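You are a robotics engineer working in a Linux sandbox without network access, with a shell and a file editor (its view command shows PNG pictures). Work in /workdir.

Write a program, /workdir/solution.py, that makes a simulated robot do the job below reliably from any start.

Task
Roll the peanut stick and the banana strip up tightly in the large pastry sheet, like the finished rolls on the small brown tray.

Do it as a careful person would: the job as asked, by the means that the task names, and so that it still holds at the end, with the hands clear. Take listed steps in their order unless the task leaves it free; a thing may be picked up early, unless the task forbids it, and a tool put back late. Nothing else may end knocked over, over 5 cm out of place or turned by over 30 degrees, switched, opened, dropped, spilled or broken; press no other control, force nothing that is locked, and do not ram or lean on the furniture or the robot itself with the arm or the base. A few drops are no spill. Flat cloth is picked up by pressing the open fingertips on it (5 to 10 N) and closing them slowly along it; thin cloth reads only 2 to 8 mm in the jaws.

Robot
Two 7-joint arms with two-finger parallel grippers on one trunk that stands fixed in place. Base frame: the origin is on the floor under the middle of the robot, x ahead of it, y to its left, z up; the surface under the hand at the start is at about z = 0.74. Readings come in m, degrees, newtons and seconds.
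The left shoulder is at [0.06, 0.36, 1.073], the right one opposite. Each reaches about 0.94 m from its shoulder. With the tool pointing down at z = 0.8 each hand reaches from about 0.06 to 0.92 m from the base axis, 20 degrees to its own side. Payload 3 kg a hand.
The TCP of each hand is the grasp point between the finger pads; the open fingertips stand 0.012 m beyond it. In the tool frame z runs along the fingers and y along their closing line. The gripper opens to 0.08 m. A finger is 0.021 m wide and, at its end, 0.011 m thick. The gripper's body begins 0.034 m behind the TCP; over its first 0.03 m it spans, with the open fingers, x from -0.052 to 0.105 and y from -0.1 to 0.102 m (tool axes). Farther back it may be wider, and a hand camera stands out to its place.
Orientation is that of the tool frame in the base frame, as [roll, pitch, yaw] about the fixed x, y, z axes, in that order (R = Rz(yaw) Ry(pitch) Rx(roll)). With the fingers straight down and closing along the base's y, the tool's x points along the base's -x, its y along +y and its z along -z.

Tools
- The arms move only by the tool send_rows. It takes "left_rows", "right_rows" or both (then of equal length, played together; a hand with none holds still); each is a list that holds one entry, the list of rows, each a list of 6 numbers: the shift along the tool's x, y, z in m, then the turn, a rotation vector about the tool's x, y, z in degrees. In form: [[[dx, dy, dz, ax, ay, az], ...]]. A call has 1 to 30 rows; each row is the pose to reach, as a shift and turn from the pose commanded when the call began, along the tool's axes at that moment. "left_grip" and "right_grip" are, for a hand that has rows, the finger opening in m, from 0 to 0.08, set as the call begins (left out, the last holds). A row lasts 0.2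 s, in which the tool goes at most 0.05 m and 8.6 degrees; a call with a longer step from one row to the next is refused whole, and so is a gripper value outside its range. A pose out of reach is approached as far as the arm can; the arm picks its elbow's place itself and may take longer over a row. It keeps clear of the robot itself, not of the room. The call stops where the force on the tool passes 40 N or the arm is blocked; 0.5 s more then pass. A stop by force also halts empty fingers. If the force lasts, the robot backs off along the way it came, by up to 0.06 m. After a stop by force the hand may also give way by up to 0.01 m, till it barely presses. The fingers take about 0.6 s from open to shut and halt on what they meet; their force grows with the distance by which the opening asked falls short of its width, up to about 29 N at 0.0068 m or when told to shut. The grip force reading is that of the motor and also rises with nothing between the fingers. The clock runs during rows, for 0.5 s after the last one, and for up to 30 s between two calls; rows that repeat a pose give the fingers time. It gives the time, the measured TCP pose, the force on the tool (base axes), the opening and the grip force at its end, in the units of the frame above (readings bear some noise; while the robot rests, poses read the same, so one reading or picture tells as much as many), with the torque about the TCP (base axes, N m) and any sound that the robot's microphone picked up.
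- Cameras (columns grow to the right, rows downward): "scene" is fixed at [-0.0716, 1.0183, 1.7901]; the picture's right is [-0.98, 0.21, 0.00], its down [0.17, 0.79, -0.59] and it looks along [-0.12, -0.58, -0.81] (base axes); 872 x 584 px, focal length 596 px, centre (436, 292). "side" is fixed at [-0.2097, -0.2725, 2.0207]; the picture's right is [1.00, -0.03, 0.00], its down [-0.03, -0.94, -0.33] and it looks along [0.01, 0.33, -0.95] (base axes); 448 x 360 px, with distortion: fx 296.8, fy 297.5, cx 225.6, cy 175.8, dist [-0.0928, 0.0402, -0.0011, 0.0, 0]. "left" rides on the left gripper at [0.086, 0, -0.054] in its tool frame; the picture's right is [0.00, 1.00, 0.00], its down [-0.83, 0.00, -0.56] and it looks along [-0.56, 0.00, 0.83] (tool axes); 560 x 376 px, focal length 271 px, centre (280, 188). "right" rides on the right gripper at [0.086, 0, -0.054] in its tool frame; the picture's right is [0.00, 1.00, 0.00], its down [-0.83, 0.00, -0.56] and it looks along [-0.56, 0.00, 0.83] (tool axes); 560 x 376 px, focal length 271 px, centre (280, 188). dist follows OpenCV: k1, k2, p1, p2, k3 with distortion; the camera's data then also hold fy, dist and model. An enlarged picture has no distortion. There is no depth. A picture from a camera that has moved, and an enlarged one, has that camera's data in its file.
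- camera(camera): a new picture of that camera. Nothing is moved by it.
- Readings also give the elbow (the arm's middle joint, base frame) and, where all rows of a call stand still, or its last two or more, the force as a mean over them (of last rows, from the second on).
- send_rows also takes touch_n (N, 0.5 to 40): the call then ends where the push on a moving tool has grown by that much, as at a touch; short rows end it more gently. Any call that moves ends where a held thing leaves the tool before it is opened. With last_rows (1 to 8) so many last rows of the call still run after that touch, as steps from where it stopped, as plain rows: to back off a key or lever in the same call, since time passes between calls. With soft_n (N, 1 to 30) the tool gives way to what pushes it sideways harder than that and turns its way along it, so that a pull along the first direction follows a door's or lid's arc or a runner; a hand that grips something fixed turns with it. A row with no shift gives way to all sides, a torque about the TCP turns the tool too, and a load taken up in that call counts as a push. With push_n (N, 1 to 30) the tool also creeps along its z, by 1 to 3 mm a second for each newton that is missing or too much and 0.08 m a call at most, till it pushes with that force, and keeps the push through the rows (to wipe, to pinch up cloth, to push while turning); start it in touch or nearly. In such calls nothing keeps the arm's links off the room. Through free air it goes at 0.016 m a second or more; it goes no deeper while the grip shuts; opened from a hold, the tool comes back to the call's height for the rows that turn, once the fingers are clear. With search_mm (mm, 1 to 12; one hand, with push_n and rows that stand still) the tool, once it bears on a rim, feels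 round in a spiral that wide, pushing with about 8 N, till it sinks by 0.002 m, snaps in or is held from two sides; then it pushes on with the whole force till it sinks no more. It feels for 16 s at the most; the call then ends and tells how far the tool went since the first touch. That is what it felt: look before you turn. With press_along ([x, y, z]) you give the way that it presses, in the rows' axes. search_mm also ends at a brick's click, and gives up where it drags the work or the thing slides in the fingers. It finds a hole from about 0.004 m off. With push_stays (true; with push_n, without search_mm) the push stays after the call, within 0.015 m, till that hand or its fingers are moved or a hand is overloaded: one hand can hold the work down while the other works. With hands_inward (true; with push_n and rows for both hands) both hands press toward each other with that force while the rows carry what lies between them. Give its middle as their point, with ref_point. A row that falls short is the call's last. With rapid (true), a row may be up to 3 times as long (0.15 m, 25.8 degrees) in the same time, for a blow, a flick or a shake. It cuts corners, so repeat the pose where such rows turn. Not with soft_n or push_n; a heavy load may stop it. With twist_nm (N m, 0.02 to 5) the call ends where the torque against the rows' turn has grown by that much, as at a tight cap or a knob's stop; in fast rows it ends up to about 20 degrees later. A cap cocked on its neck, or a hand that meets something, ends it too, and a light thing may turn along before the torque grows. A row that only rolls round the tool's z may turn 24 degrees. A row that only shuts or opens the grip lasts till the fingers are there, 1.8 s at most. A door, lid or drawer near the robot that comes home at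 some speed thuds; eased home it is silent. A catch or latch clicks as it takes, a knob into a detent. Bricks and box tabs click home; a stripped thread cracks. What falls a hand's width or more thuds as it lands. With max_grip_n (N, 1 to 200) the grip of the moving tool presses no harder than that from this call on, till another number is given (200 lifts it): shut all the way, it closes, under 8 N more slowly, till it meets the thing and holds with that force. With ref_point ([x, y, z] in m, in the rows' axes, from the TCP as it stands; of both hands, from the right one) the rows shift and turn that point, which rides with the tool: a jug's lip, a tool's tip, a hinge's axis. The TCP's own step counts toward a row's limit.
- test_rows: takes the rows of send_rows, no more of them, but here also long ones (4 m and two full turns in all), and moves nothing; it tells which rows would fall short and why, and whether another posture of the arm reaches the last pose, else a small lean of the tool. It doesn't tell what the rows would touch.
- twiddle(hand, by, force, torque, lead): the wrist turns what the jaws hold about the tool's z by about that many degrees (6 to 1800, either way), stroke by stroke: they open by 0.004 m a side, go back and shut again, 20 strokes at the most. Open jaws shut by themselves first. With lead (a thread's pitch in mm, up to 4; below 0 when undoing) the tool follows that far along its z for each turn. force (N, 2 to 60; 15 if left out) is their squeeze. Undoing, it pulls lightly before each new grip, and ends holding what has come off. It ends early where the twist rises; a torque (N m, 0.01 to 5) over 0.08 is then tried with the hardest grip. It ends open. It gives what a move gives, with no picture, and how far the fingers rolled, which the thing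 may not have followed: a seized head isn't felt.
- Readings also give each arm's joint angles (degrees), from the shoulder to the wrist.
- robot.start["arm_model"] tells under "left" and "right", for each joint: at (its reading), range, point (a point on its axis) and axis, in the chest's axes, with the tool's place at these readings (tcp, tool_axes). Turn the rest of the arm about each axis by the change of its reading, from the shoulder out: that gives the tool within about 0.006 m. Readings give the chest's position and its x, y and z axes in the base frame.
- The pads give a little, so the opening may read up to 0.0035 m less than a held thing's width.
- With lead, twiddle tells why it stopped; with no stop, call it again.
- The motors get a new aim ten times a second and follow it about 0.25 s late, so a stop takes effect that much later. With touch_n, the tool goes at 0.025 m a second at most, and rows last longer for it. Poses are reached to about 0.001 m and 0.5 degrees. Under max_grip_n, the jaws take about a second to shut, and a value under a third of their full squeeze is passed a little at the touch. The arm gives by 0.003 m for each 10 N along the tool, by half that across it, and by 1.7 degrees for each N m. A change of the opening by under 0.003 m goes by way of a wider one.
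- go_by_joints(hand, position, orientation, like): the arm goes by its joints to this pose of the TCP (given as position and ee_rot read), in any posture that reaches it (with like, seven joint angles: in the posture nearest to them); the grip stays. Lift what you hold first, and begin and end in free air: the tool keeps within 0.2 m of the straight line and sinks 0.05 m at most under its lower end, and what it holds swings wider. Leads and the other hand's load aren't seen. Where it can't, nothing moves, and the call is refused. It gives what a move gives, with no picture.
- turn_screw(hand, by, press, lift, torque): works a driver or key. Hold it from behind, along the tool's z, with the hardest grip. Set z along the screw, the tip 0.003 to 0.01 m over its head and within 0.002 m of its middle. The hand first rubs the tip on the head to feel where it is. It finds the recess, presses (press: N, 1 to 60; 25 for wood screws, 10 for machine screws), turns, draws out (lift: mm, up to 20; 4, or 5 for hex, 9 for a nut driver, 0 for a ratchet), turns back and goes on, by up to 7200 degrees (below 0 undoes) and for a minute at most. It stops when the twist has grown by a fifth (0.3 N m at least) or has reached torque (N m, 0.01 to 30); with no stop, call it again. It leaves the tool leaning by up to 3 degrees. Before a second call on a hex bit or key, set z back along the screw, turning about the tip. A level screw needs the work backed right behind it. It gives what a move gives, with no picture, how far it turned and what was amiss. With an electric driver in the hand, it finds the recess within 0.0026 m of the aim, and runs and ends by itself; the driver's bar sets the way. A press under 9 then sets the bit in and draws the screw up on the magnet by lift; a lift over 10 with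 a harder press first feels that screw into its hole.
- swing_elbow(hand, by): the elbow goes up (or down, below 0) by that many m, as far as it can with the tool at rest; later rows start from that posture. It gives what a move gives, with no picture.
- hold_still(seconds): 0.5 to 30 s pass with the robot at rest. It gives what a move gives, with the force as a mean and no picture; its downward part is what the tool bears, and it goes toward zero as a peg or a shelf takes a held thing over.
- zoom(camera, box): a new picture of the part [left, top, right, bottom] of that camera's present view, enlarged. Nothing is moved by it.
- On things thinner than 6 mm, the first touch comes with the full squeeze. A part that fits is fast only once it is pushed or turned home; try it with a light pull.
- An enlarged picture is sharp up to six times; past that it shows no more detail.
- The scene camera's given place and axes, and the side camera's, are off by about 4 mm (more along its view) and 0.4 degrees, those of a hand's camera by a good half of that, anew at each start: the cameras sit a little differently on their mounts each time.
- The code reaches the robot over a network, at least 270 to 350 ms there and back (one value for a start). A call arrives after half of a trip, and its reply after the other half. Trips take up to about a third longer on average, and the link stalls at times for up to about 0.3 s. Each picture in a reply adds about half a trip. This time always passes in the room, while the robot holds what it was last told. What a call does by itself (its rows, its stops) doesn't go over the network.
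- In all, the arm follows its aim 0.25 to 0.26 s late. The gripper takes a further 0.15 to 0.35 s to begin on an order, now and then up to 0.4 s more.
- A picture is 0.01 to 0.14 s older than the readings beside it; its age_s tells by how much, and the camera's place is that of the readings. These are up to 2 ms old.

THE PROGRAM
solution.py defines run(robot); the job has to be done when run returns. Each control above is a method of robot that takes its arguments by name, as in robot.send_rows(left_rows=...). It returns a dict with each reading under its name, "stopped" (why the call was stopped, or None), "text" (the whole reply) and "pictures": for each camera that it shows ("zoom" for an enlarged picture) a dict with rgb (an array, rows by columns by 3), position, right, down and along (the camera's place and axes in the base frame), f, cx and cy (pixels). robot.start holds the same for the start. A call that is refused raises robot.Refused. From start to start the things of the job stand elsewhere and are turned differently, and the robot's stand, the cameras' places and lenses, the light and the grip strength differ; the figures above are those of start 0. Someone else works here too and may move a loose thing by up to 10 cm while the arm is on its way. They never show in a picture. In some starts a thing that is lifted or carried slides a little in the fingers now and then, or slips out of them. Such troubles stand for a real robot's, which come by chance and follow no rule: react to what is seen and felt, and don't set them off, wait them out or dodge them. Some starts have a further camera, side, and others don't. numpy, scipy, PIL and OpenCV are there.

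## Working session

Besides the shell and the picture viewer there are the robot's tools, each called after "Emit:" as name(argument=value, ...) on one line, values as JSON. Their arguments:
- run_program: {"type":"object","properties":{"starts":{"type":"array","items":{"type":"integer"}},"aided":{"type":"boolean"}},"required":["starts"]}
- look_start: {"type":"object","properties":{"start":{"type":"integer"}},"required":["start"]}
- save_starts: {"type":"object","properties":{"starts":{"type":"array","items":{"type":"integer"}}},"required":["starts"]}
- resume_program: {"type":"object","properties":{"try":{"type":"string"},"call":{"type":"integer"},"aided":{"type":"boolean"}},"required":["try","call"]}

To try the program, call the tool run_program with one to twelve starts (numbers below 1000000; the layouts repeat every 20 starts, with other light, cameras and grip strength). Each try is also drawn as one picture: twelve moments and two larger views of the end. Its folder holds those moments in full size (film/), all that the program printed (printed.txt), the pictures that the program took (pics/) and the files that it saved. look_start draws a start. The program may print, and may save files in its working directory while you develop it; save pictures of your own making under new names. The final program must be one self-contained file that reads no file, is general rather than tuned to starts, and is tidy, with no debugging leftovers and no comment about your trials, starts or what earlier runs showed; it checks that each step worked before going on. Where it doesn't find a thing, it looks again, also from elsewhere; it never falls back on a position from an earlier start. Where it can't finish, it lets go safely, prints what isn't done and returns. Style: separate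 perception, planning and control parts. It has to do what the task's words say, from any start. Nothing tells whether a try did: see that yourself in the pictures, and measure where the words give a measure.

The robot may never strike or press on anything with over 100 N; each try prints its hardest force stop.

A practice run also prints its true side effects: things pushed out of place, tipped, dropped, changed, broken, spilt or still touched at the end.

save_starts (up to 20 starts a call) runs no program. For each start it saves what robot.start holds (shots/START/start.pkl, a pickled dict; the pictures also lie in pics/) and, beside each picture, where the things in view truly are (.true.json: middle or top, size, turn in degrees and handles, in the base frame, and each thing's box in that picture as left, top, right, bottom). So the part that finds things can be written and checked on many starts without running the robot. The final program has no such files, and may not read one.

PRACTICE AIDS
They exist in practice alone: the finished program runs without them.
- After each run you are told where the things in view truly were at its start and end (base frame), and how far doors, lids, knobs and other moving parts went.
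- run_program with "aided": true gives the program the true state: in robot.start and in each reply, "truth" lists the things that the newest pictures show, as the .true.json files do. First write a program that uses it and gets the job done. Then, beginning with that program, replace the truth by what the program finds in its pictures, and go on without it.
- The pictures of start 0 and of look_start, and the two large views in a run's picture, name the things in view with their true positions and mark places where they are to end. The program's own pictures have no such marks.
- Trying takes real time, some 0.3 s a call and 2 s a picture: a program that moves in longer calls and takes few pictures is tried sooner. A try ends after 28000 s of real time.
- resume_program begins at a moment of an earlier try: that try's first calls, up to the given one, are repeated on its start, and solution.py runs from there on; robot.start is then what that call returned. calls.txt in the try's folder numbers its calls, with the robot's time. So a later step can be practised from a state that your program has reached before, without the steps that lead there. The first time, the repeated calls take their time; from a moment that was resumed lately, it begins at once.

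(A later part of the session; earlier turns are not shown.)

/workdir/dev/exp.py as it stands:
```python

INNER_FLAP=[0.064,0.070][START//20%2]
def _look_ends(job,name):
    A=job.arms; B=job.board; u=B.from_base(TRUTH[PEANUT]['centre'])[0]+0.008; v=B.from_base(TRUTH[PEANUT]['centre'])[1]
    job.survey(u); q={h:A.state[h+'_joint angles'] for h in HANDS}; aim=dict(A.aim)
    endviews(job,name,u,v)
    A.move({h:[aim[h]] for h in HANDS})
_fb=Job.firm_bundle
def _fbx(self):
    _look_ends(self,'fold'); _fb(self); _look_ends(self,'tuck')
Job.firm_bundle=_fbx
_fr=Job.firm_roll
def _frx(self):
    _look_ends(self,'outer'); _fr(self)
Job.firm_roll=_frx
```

```bash
cd /workdir; ls runs | tail -20; wc -l dev/main.py dev/hook.py dev/exp.py; cat dev/main.py
```

```text
035_start631
035_start636
035_start638
036_start640
036_start646
036_start650
036_start652
036_start653
036_start658
037_start652
038_start652
039_start612
039_start632
039_start652
040_start681
040_start692
040_start693
040_start706
040_start709
040_start710
  823 dev/main.py
  126 dev/hook.py
   15 dev/exp.py
  964 total
"""Roll the peanut stick and the banana strip up tightly in the large pastry sheet.

The limp sheet is taken by an edge that stands out over the rim of the board. The hands slide the sheet till its
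far edge does so, lay the fillings side by side on it and wind the far flap round them. Then they slide it back,
wind the near flap taut round the bundle and smooth the seam down.

Work on the board is planned in the board's frame: u away from the robot, v to its left, z up from the board's top.
Lengths are in metres, angles in degrees.
"""
from dataclasses import dataclass

import cv2
import numpy as np
from scipy import ndimage
from scipy.optimize import least_squares
from scipy.spatial.transform import Rotation

HANDS = {'left': 1, 'right': -1}
FAR, NEAR = 1, -1
PEANUT, BANANA = 'peanut stick', 'banana strip'

TABLE = 0.74
BOARD_HALF = np.array([0.11, 0.14])
BOARD_THICKNESS = 0.016
SHEET_SIDE = 0.17
STICK_LENGTH, STICK_WIDTH = 0.12, 0.016

SHOULDERS = {'left': np.array([0.06, 0.36]), 'right': np.array([0.06, -0.36])}
FINGERTIP = 0.012               # from the TCP to the ends of the fingers
FINGER = 0.011                  # a fingertip's thickness
OPEN = 0.08


class GiveUp(Exception):
    """A step could not be done."""


# ---------------------------------------------------------------------------------------------------- geometry

def turn(axis, degrees):
    return Rotation.from_euler(axis, degrees, degrees=True).as_matrix()


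def pointing_down(yaw):
    return turn('z', yaw) @ np.diag([-1.0, 1.0, -1.0])


def line_angle(degrees):
    """The angle of a line without a direction, between -90 and 90."""
    return (degrees + 90) % 180 - 90


class Board:
    """The board's frame."""

    def __init__(self, x, y, yaw):
        self.origin = np.array([x, y, TABLE + BOARD_THICKNESS])
        self.yaw, self.axes = yaw, turn('z', yaw)

    def to_base(self, points):
        return self.origin + np.asarray(points, float) @ self.axes.T

    def from_base(self, points):
        return (np.asarray(points, float) - self.origin) @ self.axes

    def tip(self, hand, u, v, z, tilt=0.0, yaw=0.0):
        """The pose with the fingertips at (u, v, z), closing along u, and with the hand's camera outboard."""
        axes = self.axes @ turn('z', yaw) @ turn('y', tilt) @ pointing_down(-90 * HANDS[hand])
        return self.to_base([u, v, z]) - FINGERTIP * axes[:, 2], axes


# -------------------------------------------------------------------------------------------------- perception

# Colours as (log red/green, log green/blue), less those of the table's wood in the same camera.
PALETTE = {'wood': (0.0, 0.0), PEANUT: (0.24, 0.18), BANANA: (-0.11, 0.18), 'dish': (-0.05, -0.22),
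           'tray': (0.35, -0.06), 'sheet': (-0.23, -0.23), 'board': (-0.41, -1.0)}
BEVEL = 0.0008                  # the board's rounded rim shows this much inside its true one


class View:
    """A hand camera's picture with its geometry. mount is the error of the camera's seat: shift and turn."""

    def __init__(self, picture, mount=np.zeros(6), wood=None):
        self.picture, self.wood = picture, wood
        axes = np.array([picture['right'], picture['down'], picture['along']], float).T
        self.position = np.array(picture['position'], float) + axes @ mount[:3]
        self.axes = axes @ Rotation.from_rotvec(mount[3:]).as_matrix()
        self.focal, self.centre = picture['f'], np.array([picture['cx'], picture['cy']]) - 0.5

    def pixels(self, points):
        local = (np.asarray(points) - self.position) @ self.axes
        return self.centre + self.focal * local[..., :2] / np.maximum(local[..., 2:], 1e-3)

    def on_plane(self, pixels, z):
        rays = (np.asarray(pixels) - self.centre) / self.focal @ self.axes[:, :2].T + self.axes[:, 2]
        return self.position + rays * (z - self.position[2]) / np.minimum(rays[..., 2:], -1e-3)

    def colours(self, points):
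        """The colours at a grid of points; NaN outside the picture."""
        at = self.pixels(points).astype(np.float32)
        return cv2.remap(self.picture['rgb'].astype(np.float32), at[..., 0], at[..., 1], cv2.INTER_LINEAR,
                         borderValue=(np.nan,) * 3)

    def tints(self, points):
        return chroma(self.colours(points)) - self.wood


def chroma(rgb):
    logs = np.log(rgb + 4.0)
    return logs[..., :2] - logs[..., 1:]


def blueness(rgb):
    return (rgb[..., 2] - rgb[..., 0]) / (rgb[..., 2] + rgb[..., 0] + 10.0)


def wood_chroma(pictures):
    samples = np.concatenate([chroma(picture['rgb'][::4, ::4]).reshape(-1, 2) for picture in pictures])
    brown = samples[(samples[:, 0] > 0.1) & (samples[:, 0] < 0.5) & (samples[:, 1] > 0.22)]
    if len(brown) < 500:
        raise GiveUp('the table is not in view')
    return np.median(brown, axis=0)


def shares(tints):
    """How far each tint belongs to each thing of the palette, from 0 to 1."""
    distance = np.nan_to_num((tints[..., None, :] - np.array(list(PALETTE.values()))) ** 2 @ [1.0, 0.6], nan=9.0)
    weight = np.exp(-np.minimum(distance / 0.006, 60))
    weight /= weight.sum(-1, keepdims=True) + np.exp(-10)
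    return dict(zip(PALETTE, np.moveaxis(weight.astype(np.float32), -1, 0)))


def rough_board(view):
    """The board, as the blue patch of its size with something pale on it; None if there is none."""
    rgb = view.picture['rgb'].astype(np.float32)
    blue = ndimage.binary_opening(blueness(rgb) > 0.2, iterations=2)
    patches, _ = ndimage.label(ndimage.binary_dilation(blue, iterations=4))
    for patch in np.argsort(-np.bincount(patches[blue]))[:3]:
        pixels = np.argwhere(blue & (patches == patch))[:, ::-1]
        if len(pixels) < 500:
            break
        points = view.on_plane(pixels, TABLE + BOARD_THICKNESS)[:, :2]
        (x, y), size, angle = cv2.minAreaRect(points.astype(np.float32))
        if np.abs(np.sort(size) - 2 * BOARD_HALF).max() > 0.035:
            continue
        board = Board(x, y, line_angle(angle if size[0] < size[1] else angle + 90))
        u, v = np.meshgrid(*np.linspace(-BOARD_HALF, BOARD_HALF, 20).T)
        if np.mean(blueness(view.colours(board.to_base(np.dstack([u, v, 0 * u])))) < 0) > 0.05:
            return board
    return None


def rim_points(view, board, reach):
    """Rows of (column, row, axis, sign): where blue meets wood, within reach of the rims that face from the camera."""
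    found = []
    eye = board.from_base(view.position)
    across = np.arange(-reach, reach, 0.0002)
    for axis, sign in ((0, 1), (0, -1), (1, 1), (1, -1)):
        if sign * eye[axis] > BOARD_HALF[axis] - 0.003:
            continue
        along = np.arange(0.012 - BOARD_HALF[1 - axis], BOARD_HALF[1 - axis] - 0.012, 0.005)
        grid = np.zeros((len(along), len(across), 3))
        grid[..., axis] = sign * (BOARD_HALF[axis] + across)
        grid[..., 1 - axis] = along[:, None]
        points = board.to_base(grid)
        for line, rgb in zip(points, view.colours(points)):
            if np.isnan(rgb).any() or blueness(rgb[:8].mean(0)) < 0.15 or blueness(rgb[-8:].mean(0)) > -0.1:
                continue
            level = rgb[:, 2] - rgb[:, 0]
            share = (level - level[-8:].mean()) / (level[:8].mean() - level[-8:].mean())
            rim = np.argmax(share < 0.5)
            if rim > 8 and np.mean(share[:rim] > 0.7) > 0.6 and np.mean(share[rim:] < 0.3) > 0.6:
                found.append([*view.pixels(line[rim - 1:rim + 1].mean(0)), axis, sign])
    return np.array(found).reshape(-1, 4)


def rim_errors(view, board, points):
    local = board.from_base(view.on_plane(points[:, :2], board.origin[2]))
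    axis, sign = points[:, 2].astype(int), points[:, 3]
    return sign * local[np.arange(len(local)), axis] - BOARD_HALF[axis] + BEVEL


def fit_board(shots, board, mounts, free_mounts=False):
    """Fit the board to its rims in shots [(hand, picture)], and the cameras' mounts too if they are free.

    Returns the board and the mounts; the board is None if the pictures don't show it near where it was.
    """
    play = np.array([0.002, 0.002, 0.003, 0.004, 0.004, 0.004])

    def unpack(x):
        fitted = dict(zip(HANDS, x[3:].reshape(2, 6) * play)) if free_mounts else mounts
        return Board(x[0] / 1000, x[1] / 1000, x[2]), fitted

    def residuals(x, rims):
        trial, seats = unpack(x)
        errors = [rim_errors(View(picture, seats[hand]), trial, rim) for (hand, picture), rim in zip(shots, rims)]
        return np.r_[np.concatenate(errors) * 1000, x[3:] * 0.7]

    x = np.r_[board.origin[:2] * 1000, board.yaw, np.zeros(12 if free_mounts else 0)]
    for reach in (0.022, 0.008, 0.005):
        rims = [rim_points(View(picture, mounts[hand]), board, reach) for hand, picture in shots]
        axes = np.concatenate(rims)[:, 2]
        if min(np.sum(axes == 0), np.sum(axes == 1)) < 10:
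            return None, mounts
        fit = least_squares(residuals, x, args=(rims,), loss='soft_l1', f_scale=0.5)
        x = fit.x
        board, mounts = unpack(x)
    return (board if np.median(np.abs(fit.fun)) < 0.8 else None), mounts


@dataclass
class Stick:
    middle: np.ndarray          # x, y, z in the base frame
    yaw: float


def find_stick(view, board, name, around, radius):
    """The best bar of this filling's colour and size within radius of a point; None if there is none."""
    cell = radius / 130
    x, y = np.meshgrid(*[c + np.arange(-radius, radius, cell) for c in around[:2]])
    points = np.dstack([x, y, np.full_like(x, TABLE + 0.002 + STICK_WIDTH / 2)])
    on_board = (np.abs(board.from_base(points)[..., :2]) < BOARD_HALF).all(-1)
    points[on_board, 2] = board.origin[2] + 0.001 + STICK_WIDTH / 2
    share = shares(view.tints(points))
    evidence = share[name] - 0.5 * ndimage.uniform_filter(share['tray'], int(0.03 / cell))

    span = np.arange(-int(0.08 / cell), int(0.08 / cell) + 1) * cell
    dx, dy = np.meshgrid(span, span)
    score, peak, yaw = 0.4, None, None
    for angle in np.radians(np.arange(0, 180, 6)):
        along, across = np.abs(dx * np.cos(angle) + dy * np.sin(angle)), np.abs(dy * np.cos(angle) - dx * np.sin(angle))
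        core = (along < STICK_LENGTH / 2 - 0.002) & (across < 0.006)
        rim = (along < STICK_LENGTH / 2 + 0.018) & (across < 0.02) & ((along > STICK_LENGTH / 2 + 0.008) | (across > 0.014))
        match = (cv2.filter2D(evidence, -1, core / core.sum(), borderType=cv2.BORDER_CONSTANT)
                 - cv2.filter2D(share[name], -1, rim / rim.sum(), borderType=cv2.BORDER_CONSTANT))
        if match.max() > score:
            score, peak, yaw = match.max(), np.unravel_index(match.argmax(), match.shape), angle
    if peak is None:
        return None

    middle = points[peak].copy()
    pixels = view.pixels(points[share[name] > 0.5])
    sides, tops = view.on_plane(pixels, middle[2]), view.on_plane(pixels, middle[2] + 0.4 * STICK_WIDTH)
    for _ in range(3):
        axes = turn('z', np.degrees(yaw))
        along, across, _ = ((sides - middle) @ axes).T
        own = (np.abs(along) < STICK_LENGTH / 2 + 0.015) & (np.abs(across) < 0.012)
        slope, offset = np.polyfit(along[own], across[own], 1)
        middle += axes @ [np.percentile((tops[own] - middle) @ axes[:, 0], [1, 99]).mean(), offset, 0]
        yaw += np.arctan(slope)
    return Stick(middle, np.degrees(yaw))


class Pastry:
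    """The outline of the pastry from above at height z, each half from the camera on its own side."""

    def __init__(self, views, board, z=0.0005):
        self.u, self.v = np.arange(-0.15, 0.15, 0.0005), np.arange(-0.135, 0.135, 0.001)
        u, v = np.meshgrid(self.u, self.v)
        points = board.to_base(np.dstack([u, v, np.full_like(u, z)]))
        tints = np.where((v > 0)[..., None], views['left'].tints(points), views['right'].tints(points))
        share = shares(tints)
        beneath = np.where((v > 0)[..., None], *[
            board.from_base(views[hand].on_plane(views[hand].pixels(points), board.origin[2])) for hand in HANDS])
        over_board = (np.abs(beneath[..., :2]) < BOARD_HALF - 0.003).all(-1)
        covered = np.where(over_board, tints[..., 1] > -0.52, share['sheet'] > 0.5)
        covered = ndimage.binary_opening(ndimage.binary_closing(covered, np.ones((1, 5))), np.ones((4, 8)))
        patches, count = ndimage.label(covered)
        if not count:
            raise GiveUp('the pastry sheet is not on the board')
        self.mask = patches == np.bincount(patches[covered & over_board], minlength=1).argmax()
        self.filling = {name: share[name] * self.mask for name in (PEANUT, BANANA)}
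        self.middle = float(v[self.mask].mean())

    def reach(self, side, v, spread=0.008):
        """How far along u the pastry reaches to this side, about v."""
        rows = self.mask[np.abs(self.v - v) < spread]
        ends = [side * np.max(side * self.u[row]) for row in rows if row.any()]
        if not ends:
            raise GiveUp('the edge of the pastry sheet is not to be seen')
        return float(np.median(ends))

    def sides(self, u, spread=0.008):
        """The v of the pastry's right and left edges, about u."""
        columns = self.mask.T[np.abs(self.u - u) < spread]
        ends = [self.v[column][[0, -1]] for column in columns if column.any()]
        if not ends:
            raise GiveUp('the sides of the pastry sheet are not to be seen')
        return np.median(ends, axis=0)

    def edge(self, side):
        """The far or near edge: the v of its middle, and its u where each hand works."""
        v = float(self.sides(self.reach(side, self.middle) - side * 0.025).mean())
        return Edge(v, {hand: self.reach(side, v + sign * HAND_SPAN) for hand, sign in HANDS.items()})

    def bare(self, name):
        """The share of this filling's top that is to be seen."""
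        return float(self.filling[name].sum()) * 0.0005 * 0.001 / (STICK_LENGTH * STICK_WIDTH)


@dataclass
class Edge:
    v: float
    u: dict

    def overhangs(self, side):
        return np.array([side * u - BOARD_HALF[0] for u in self.u.values()])


class Eyes:
    """The two hand cameras, with what has been learnt of their mounts and colours."""

    def __init__(self, robot):
        self.robot = robot
        self.mounts = {hand: np.zeros(6) for hand in HANDS}
        self.wood = {hand: None for hand in HANDS}

    def look(self, hand):
        return View(self.robot.camera(camera=hand)['pictures'][hand], self.mounts[hand], self.wood[hand])

    def calibrate(self, shots, board):
        """Learn mounts and colours from shots of the board from several sides. Returns the board, or None."""
        board, mounts = fit_board(shots, board, self.mounts, free_mounts=True)
< truncated lines 349-545 >
...sheet(self):
        return all(self.opening(hand) > 0.0007 for hand in HANDS)

    def rise(self, hands, by, step=0.015):
        return self.move({hand: [(self.aim[hand][0] + [0, 0, by], self.aim[hand][1])] for hand in hands}, step=step)

    def spread_elbow(self, hand, pose):
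        """Go to pose with the elbow swung outward, which keeps the forearms apart when the hands work side by side."""
        angles = Rotation.from_matrix(pose[1]).as_euler('xyz', degrees=True)
        try:
            self.state = self.robot.go_by_joints(hand=hand, position=pose[0].tolist(), orientation=angles.tolist(),
                                                 like=self.ELBOW_OUT)
            _, y, z = self.state[hand + '_elbow']
            if z > self.ELBOW_HEIGHT + 0.03 and HANDS[hand] * y > SHOULDERS['left'][1]:
                self.state = self.robot.swing_elbow(hand=hand, by=self.ELBOW_HEIGHT - z)
            self.aim[hand] = self.pose(hand)
        except self.robot.Refused:
            self.aim[hand] = self.pose(hand)
            self.move({hand: [pose]})


# ----------------------------------------------------------------------------------------------------- the job

class Job:
    def __init__(self, robot):
        self.arms, self.eyes = Arms(robot), Eyes(robot)
        self.board = None

    def do(self):
        self.find_board()
        self.lay_fillings()
        self.wind(NEAR)
        self.firm_bundle()
        self.wind(FAR)
        self.firm_roll()

    def withdraw(self):
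        """Let go, and take both hands up and aside."""
        arms = self.arms
        for hand in HANDS:
            if arms.aim[hand][0][2] < TABLE + 0.1:
                arms.let_go([hand], min(OPEN, arms.opening(hand) + 0.02))
                arms.rise([hand], 0.08)
        arms.move({hand: [rest_pose(hand)] for hand in HANDS}, OPEN)

    # Looking

    def find_board(self):
        """Find the board, and calibrate both cameras on its rim."""
        for _ in range(3):
            board = self.search_board()
            shots = []
            for hand, sign in HANDS.items():
                self.arms.move({other: [rest_pose(other)] for other in HANDS if other != hand})
                aside = board.tip(hand, 0.05, sign * 0.17, 0.15)
                self.arms.spread_elbow(hand, aside)
                for distance, heading, pitch in ((0.30, 0, 80), (0.24, -90 * sign, 70)):
                    self.arms.move({hand: [camera_pose(board.origin, distance, board.yaw + heading, pitch)]})
                    shots.append((hand, self.eyes.look(hand).picture))
                self.arms.move({hand: [aside]})
            self.arms.move(both_hands(board, 0.0, [(0.07, 0.11, 0)], span=0.105))
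            shots += [(hand, self.eyes.look(hand).picture) for hand in HANDS]
            self.board = self.eyes.calibrate(shots, board)
            if self.board is not None:
                return
        raise GiveUp('the rim of the pastry board could not be measured')

    def search_board(self):
        for x, shift, z in ((0.5, 0.0, 1.03), (0.45, 0.15, 1.12), (0.45, -0.15, 1.12), (0.65, 0.0, 1.12)):
            self.arms.move({hand: [(np.array([x, sign * 0.33 + shift, z]), rest_pose(hand)[1])]
                            for hand, sign in HANDS.items()}, OPEN)
            for hand in HANDS:
                board = rough_board(self.eyes.look(hand))
                if board is not None:
                    return board
        raise GiveUp('the pastry board was not found')

    def survey(self, u):
        """Views of the board from both hands above u. The board's frame follows, should it have been moved."""
        for _ in range(2):
            self.arms.move(both_hands(self.board, 0.0, [(u, 0.11, 0)], span=0.105), OPEN)
            views = {hand: self.eyes.look(hand) for hand in HANDS}
            board, _ = fit_board([(hand, view.picture) for hand, view in views.items()], self.board, self.eyes.mounts)
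            if board is None:
                self.board = self.search_board()
            else:
                self.board = board
                return views
        raise GiveUp('the pastry board was lost from sight')

    def search_stick(self, name):
        """Look for a filling beside the board, on it, and then further round."""
        for hand, u, v in (('left', 0.0, 0.42), ('right', 0.0, -0.2), ('left', 0.15, 0.6), ('left', 0.15, 0.25)):
            sign = HANDS[hand]
            position = np.array([0.48 + u, self.board.origin[1] + v, 1.02])
            self.arms.move({other: [(position, rest_pose(hand)[1]) if other == hand else rest_pose(other, 0.42)]
                            for other in HANDS}, OPEN)
            stick = find_stick(self.eyes.look(hand), self.board, name, position - [0, sign * 0.15, 0], 0.36)
            if stick is not None:
                return stick
        raise GiveUp(f'the {name} was not found')

    # Sliding the sheet

    def slide_out(self, side, loaded=False):
        """Slide the sheet till its far or near edge stands out over the rim. Returns that edge and the last views."""
        for _ in range(9):
            views = self.survey(side * 0.06)
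            edge = Pastry(views, self.board).edge(side)
            overhangs = edge.overhangs(side)
            if OVERHANG_RANGE[0] < overhangs.min() and overhangs.max() < OVERHANG_RANGE[1]:
                return edge, views
            backs = None
            if loaded:
                bundle = Pastry(views, self.board, z=0.015)
                backs = {hand: bundle.reach(-side, edge.v + sign * 0.05) for hand, sign in HANDS.items()}
            self.slide(*slide_stroke(self.board, side, edge, backs))
        raise GiveUp("the sheet's edge could not be brought out over the board's rim")

    def slide(self, opening, poses):
        """Make a stroke. The fingers bear on the sheet only while they move: at rest the arms would chatter."""
        def leg(first, last):
            return {hand: way[first:last] for hand, way in poses.items()}

        if self.arms.move(leg(0, 1), opening) and self.arms.move(leg(1, 2), step=0.012):
            self.arms.move(leg(2, 6), step=0.0025)
        self.arms.rise(HANDS, 0.03)

    # Laying the fillings

    def lay_fillings(self):
        """Lay both fillings on the sheet, along its far edge, and push them together."""
        _, views = self.slide_out(FAR)
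        edge = Pastry(views, self.board).edge(NEAR)
        u = np.mean(list(edge.u.values())) + INNER_FLAP + STICK_WIDTH
        self.lay(PEANUT, u - LAY_GAP, edge.v)
        self.lay(BANANA, u + LAY_GAP, edge.v)
        width = self.squeeze(u, edge.v, 0.068, 0.0)
        if not 0.027 < width < 0.037:
            raise GiveUp('the fillings do not lie side by side on the sheet')

    def lay(self, name, u, v):
        stick = self.search_stick(name)
        for _ in range(6):
            hand = fetching_hand(stick)
            if self.pick(hand, name, stick):
                self.put(hand, u, v)
            self.arms.let_go([hand], 0.027)
            self.arms.rise([hand], 0.06, step=0.03)
            stick = find_stick(self.eyes.look(hand), self.board, name, self.arms.aim[hand][0], 0.16)
            stick = stick or self.search_stick(name)
            off = np.abs(self.board.from_base(stick.middle)[:2] - [u, v])
            if off[0] < 0.005 and off[1] < 0.008 and abs(line_angle(stick.yaw - self.board.yaw - 90)) < 8:
                return
        raise GiveUp(f'the {name} could not be laid on the sheet')

    def pick(self, hand, name, stick):
        """Take a filling where it is seen from right above. Returns whether it is in the jaws."""
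        arms = self.arms
        arms.move({other: [rest_pose(other, 0.55 if other == 'left' else 0.42)] for other in HANDS if other != hand})
        for _ in range(4):
            arms.move({hand: [grasp_pose(hand, stick, above=0.075)]}, 0.027)
            expected, stick = stick, find_stick(self.eyes.look(hand), self.board, name, stick.middle, 0.16)
            if stick is None:
                return False
            if np.linalg.norm(stick.middle - expected.middle) < 0.015 and abs(line_angle(stick.yaw - expected.yaw)) < 10:
                break
        else:
            return False
        if not arms.move({hand: [grasp_pose(hand, stick, above=0.022)]}, step=0.02):
            return False
        if not arms.move({hand: [grasp_pose(hand, stick)]}, step=0.003, touch_n=4):
            arms.rise([hand], 0.001)
        for _ in range(2):
            arms.stay([hand], 0.0, max_grip_n=12)
            if arms.opening(hand) < STICK_WIDTH + 0.002:
                return arms.opening(hand) > STICK_WIDTH - 0.005
            # The dish's rim is in the jaws too: grip above it.
            arms.let_go([hand], 0.027)
            arms.rise([hand], 0.004)
        return False

    def put(self, hand, u, v):
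        """Carry the filling low to the sheet and lower it till it touches."""
        arms = self.arms
        above = self.board.tip(hand, u, v, 0.035)
        lifted = np.r_[arms.aim[hand][0][:2], above[0][2]], arms.aim[hand][1]
        if arms.move({hand: [lifted]}, step=0.015) and arms.move({hand: [above]}, step=0.03):
            if arms.move({hand: [self.board.tip(hand, u, v, 0.014)]}, step=0.01):
                arms.move({hand: [self.board.tip(hand, u, v, 0.003)]}, step=0.0015, touch_n=2.5)

    def squeeze(self, u, v, opening, closed):
        """Stroke down both sides of what lies at (u, v) and press it together. Returns its width."""
        arms, hand = self.arms, 'left' if self.board.origin[1] > 0 else 'right'
        goals = {other: [self.board.tip(other, u, sign * 0.26, 0.11)] for other, sign in HANDS.items()}
        goals[hand] = [self.board.tip(hand, u, v, 0.05)]
        arms.move(goals, opening)
        arms.move({hand: [self.board.tip(hand, u, v, 0.032)]}, step=0.01)
        width = 0.0
        if arms.move({hand: [self.board.tip(hand, u, v, 0.004)]}, step=0.004, touch_n=6):
            arms.stay([hand], closed, hold=2, max_grip_n=8)
            width = arms.opening(hand)
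            arms.let_go([hand], 0.072)
        arms.rise([hand], 0.045)
        return width

    # Winding

    def wind(self, side):
        """Wind the far or near flap over the fillings."""
        for _ in range(4):
            if side == FAR:
                edge, views = self.slide_out(side, loaded=True)
            else:
                views = self.survey(-0.02)
                edge = Pastry(views, self.board).edge(side)
            foot = self.bundle_foot(side, views, edge)
            if (self.take_edge(side, edge) if side == FAR else self.pinch_edge(edge)) and self.carry_over(side, edge, foot):
                roll = Pastry(self.survey(foot - side * STICK_WIDTH), self.board, z=0.01)
                if all(side * (roll.reach(side, edge.v + along) - foot) < 0.015 for along in (-0.06, 0, 0.06)):
                    return
        raise GiveUp(f"the {'far' if side == FAR else 'near'} flap of the sheet could not be wound round the fillings")

    def bundle_foot(self, side, views, edge):
        """The u at which the flap on this side leaves the board."""
        if side == FAR:
            return Pastry(views, self.board, z=0.015).reach(NEAR, edge.v, spread=0.04) + 2 * STICK_WIDTH + 0.003
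        around, middles = self.board.to_base([0.03, edge.v, 0]), []
        for name in (PEANUT, BANANA):
            sticks = list(filter(None, [find_stick(view, self.board, name, around, 0.12) for view in views.values()]))
            if not sticks:
                raise GiveUp(f'the {name} is no longer on the sheet')
            middles.append(np.mean([self.board.from_base(stick.middle)[0] for stick in sticks]))
        return min(middles) - STICK_WIDTH / 2

    def pinch_edge(self, edge):
        """Pinch up the near edge in both hands. Returns whether both hold it; if not, they let go again."""
        def poses(z):
            return {hand: [self.board.tip(hand, edge.u[hand] + PINCH_INSET - PINCH_OPENING / 2, edge.v + sign * HAND_SPAN, z)]
                    for hand, sign in HANDS.items()}

        arms = self.arms
        if (arms.move(poses(0.03), PINCH_OPENING) and arms.move(poses(0.004), step=0.012)
                and arms.stay(HANDS, hold=5, push_n=8) and arms.stay(HANDS, 0.0, hold=4, push_n=8) and arms.holding_sheet()):
            return True
        arms.rise(HANDS, 0.002)
        self.leave_edge()
        return False

    def take_edge(self, side, edge):
        """Take the overhanging edge in both hands. Returns whether both hold it; if not, they let go again."""
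        arms, scoop = self.arms, Scoop(self.board, side, edge)
        arms.move(scoop.beside(0.04), scoop.opening)
        if (arms.move(scoop.beside(0.03), step=0.012) and arms.move(scoop.beside(-scoop.DEPTH), step=0.012)
                and arms.move(scoop.lift(), step=0.003)):
            for opening, poses in scoop.closing():
                arms.move(poses, opening, hold=0 if opening else 3)
            if arms.holding_sheet():
                return True
        self.leave_edge()
        return False

    def leave_edge(self):
        self.arms.let_go(HANDS, 0.04)
        self.arms.rise(HANDS, 0.04, step=0.008)

    def carry_over(self, side, edge, foot):
        """Carry the held edge over the bundle and stroke it out. If it slips, lay it back and return False."""
        arms, arc = self.arms, winding_arc(side, np.mean(list(edge.u.values())), foot)
        way_back = {hand: [arms.aim[hand]] for hand in HANDS}
        for waypoints in (arc[:3], arc[3:6]):
            poses = both_hands(self.board, edge.v, waypoints)
            if not (arms.move(poses, step=0.007, swing=4) and arms.holding_sheet()):
                arms.move(way_back, step=0.007, swing=4)
                self.leave_edge()
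                return False
            way_back = {hand: poses[hand][::-1] + way_back[hand] for hand in HANDS}
        arms.move(both_hands(self.board, edge.v, arc[6:]), step=0.007, swing=4)
        arms.stay(HANDS, 0.008)
        u, z, tilt = arc[-1]
        arms.move(both_hands(self.board, edge.v, [(u - side * 0.012, z + 0.002, tilt), (u - side * 0.02, 0.055, 0)]),
                  step=0.006)
        return True

    def firm_bundle(self):
        """Stroke the end of the inner flap down beside the fillings."""
        bundle = Pastry(self.survey(0.0), self.board, z=0.012)
        v = bundle.edge(FAR).v
        self.squeeze(bundle.reach(NEAR, v, spread=0.04) + 0.0185, v, 0.044, 0.036)

    def firm_roll(self):
        """Stroke the seam down and press the roll together."""
        roll = Pastry(self.survey(0.04), self.board, z=0.012)
        for along in (0.0, -0.04, 0.04):
            self.squeeze(roll.reach(FAR, roll.middle + along, spread=0.02) - 0.0195, roll.middle + along, 0.047, 0.037)


def run(robot):
    job = Job(robot)
    try:
        job.do()
    except (GiveUp, robot.Refused) as reason:
        print(f'The roll is not finished: {reason}.')
    job.withdraw()
```

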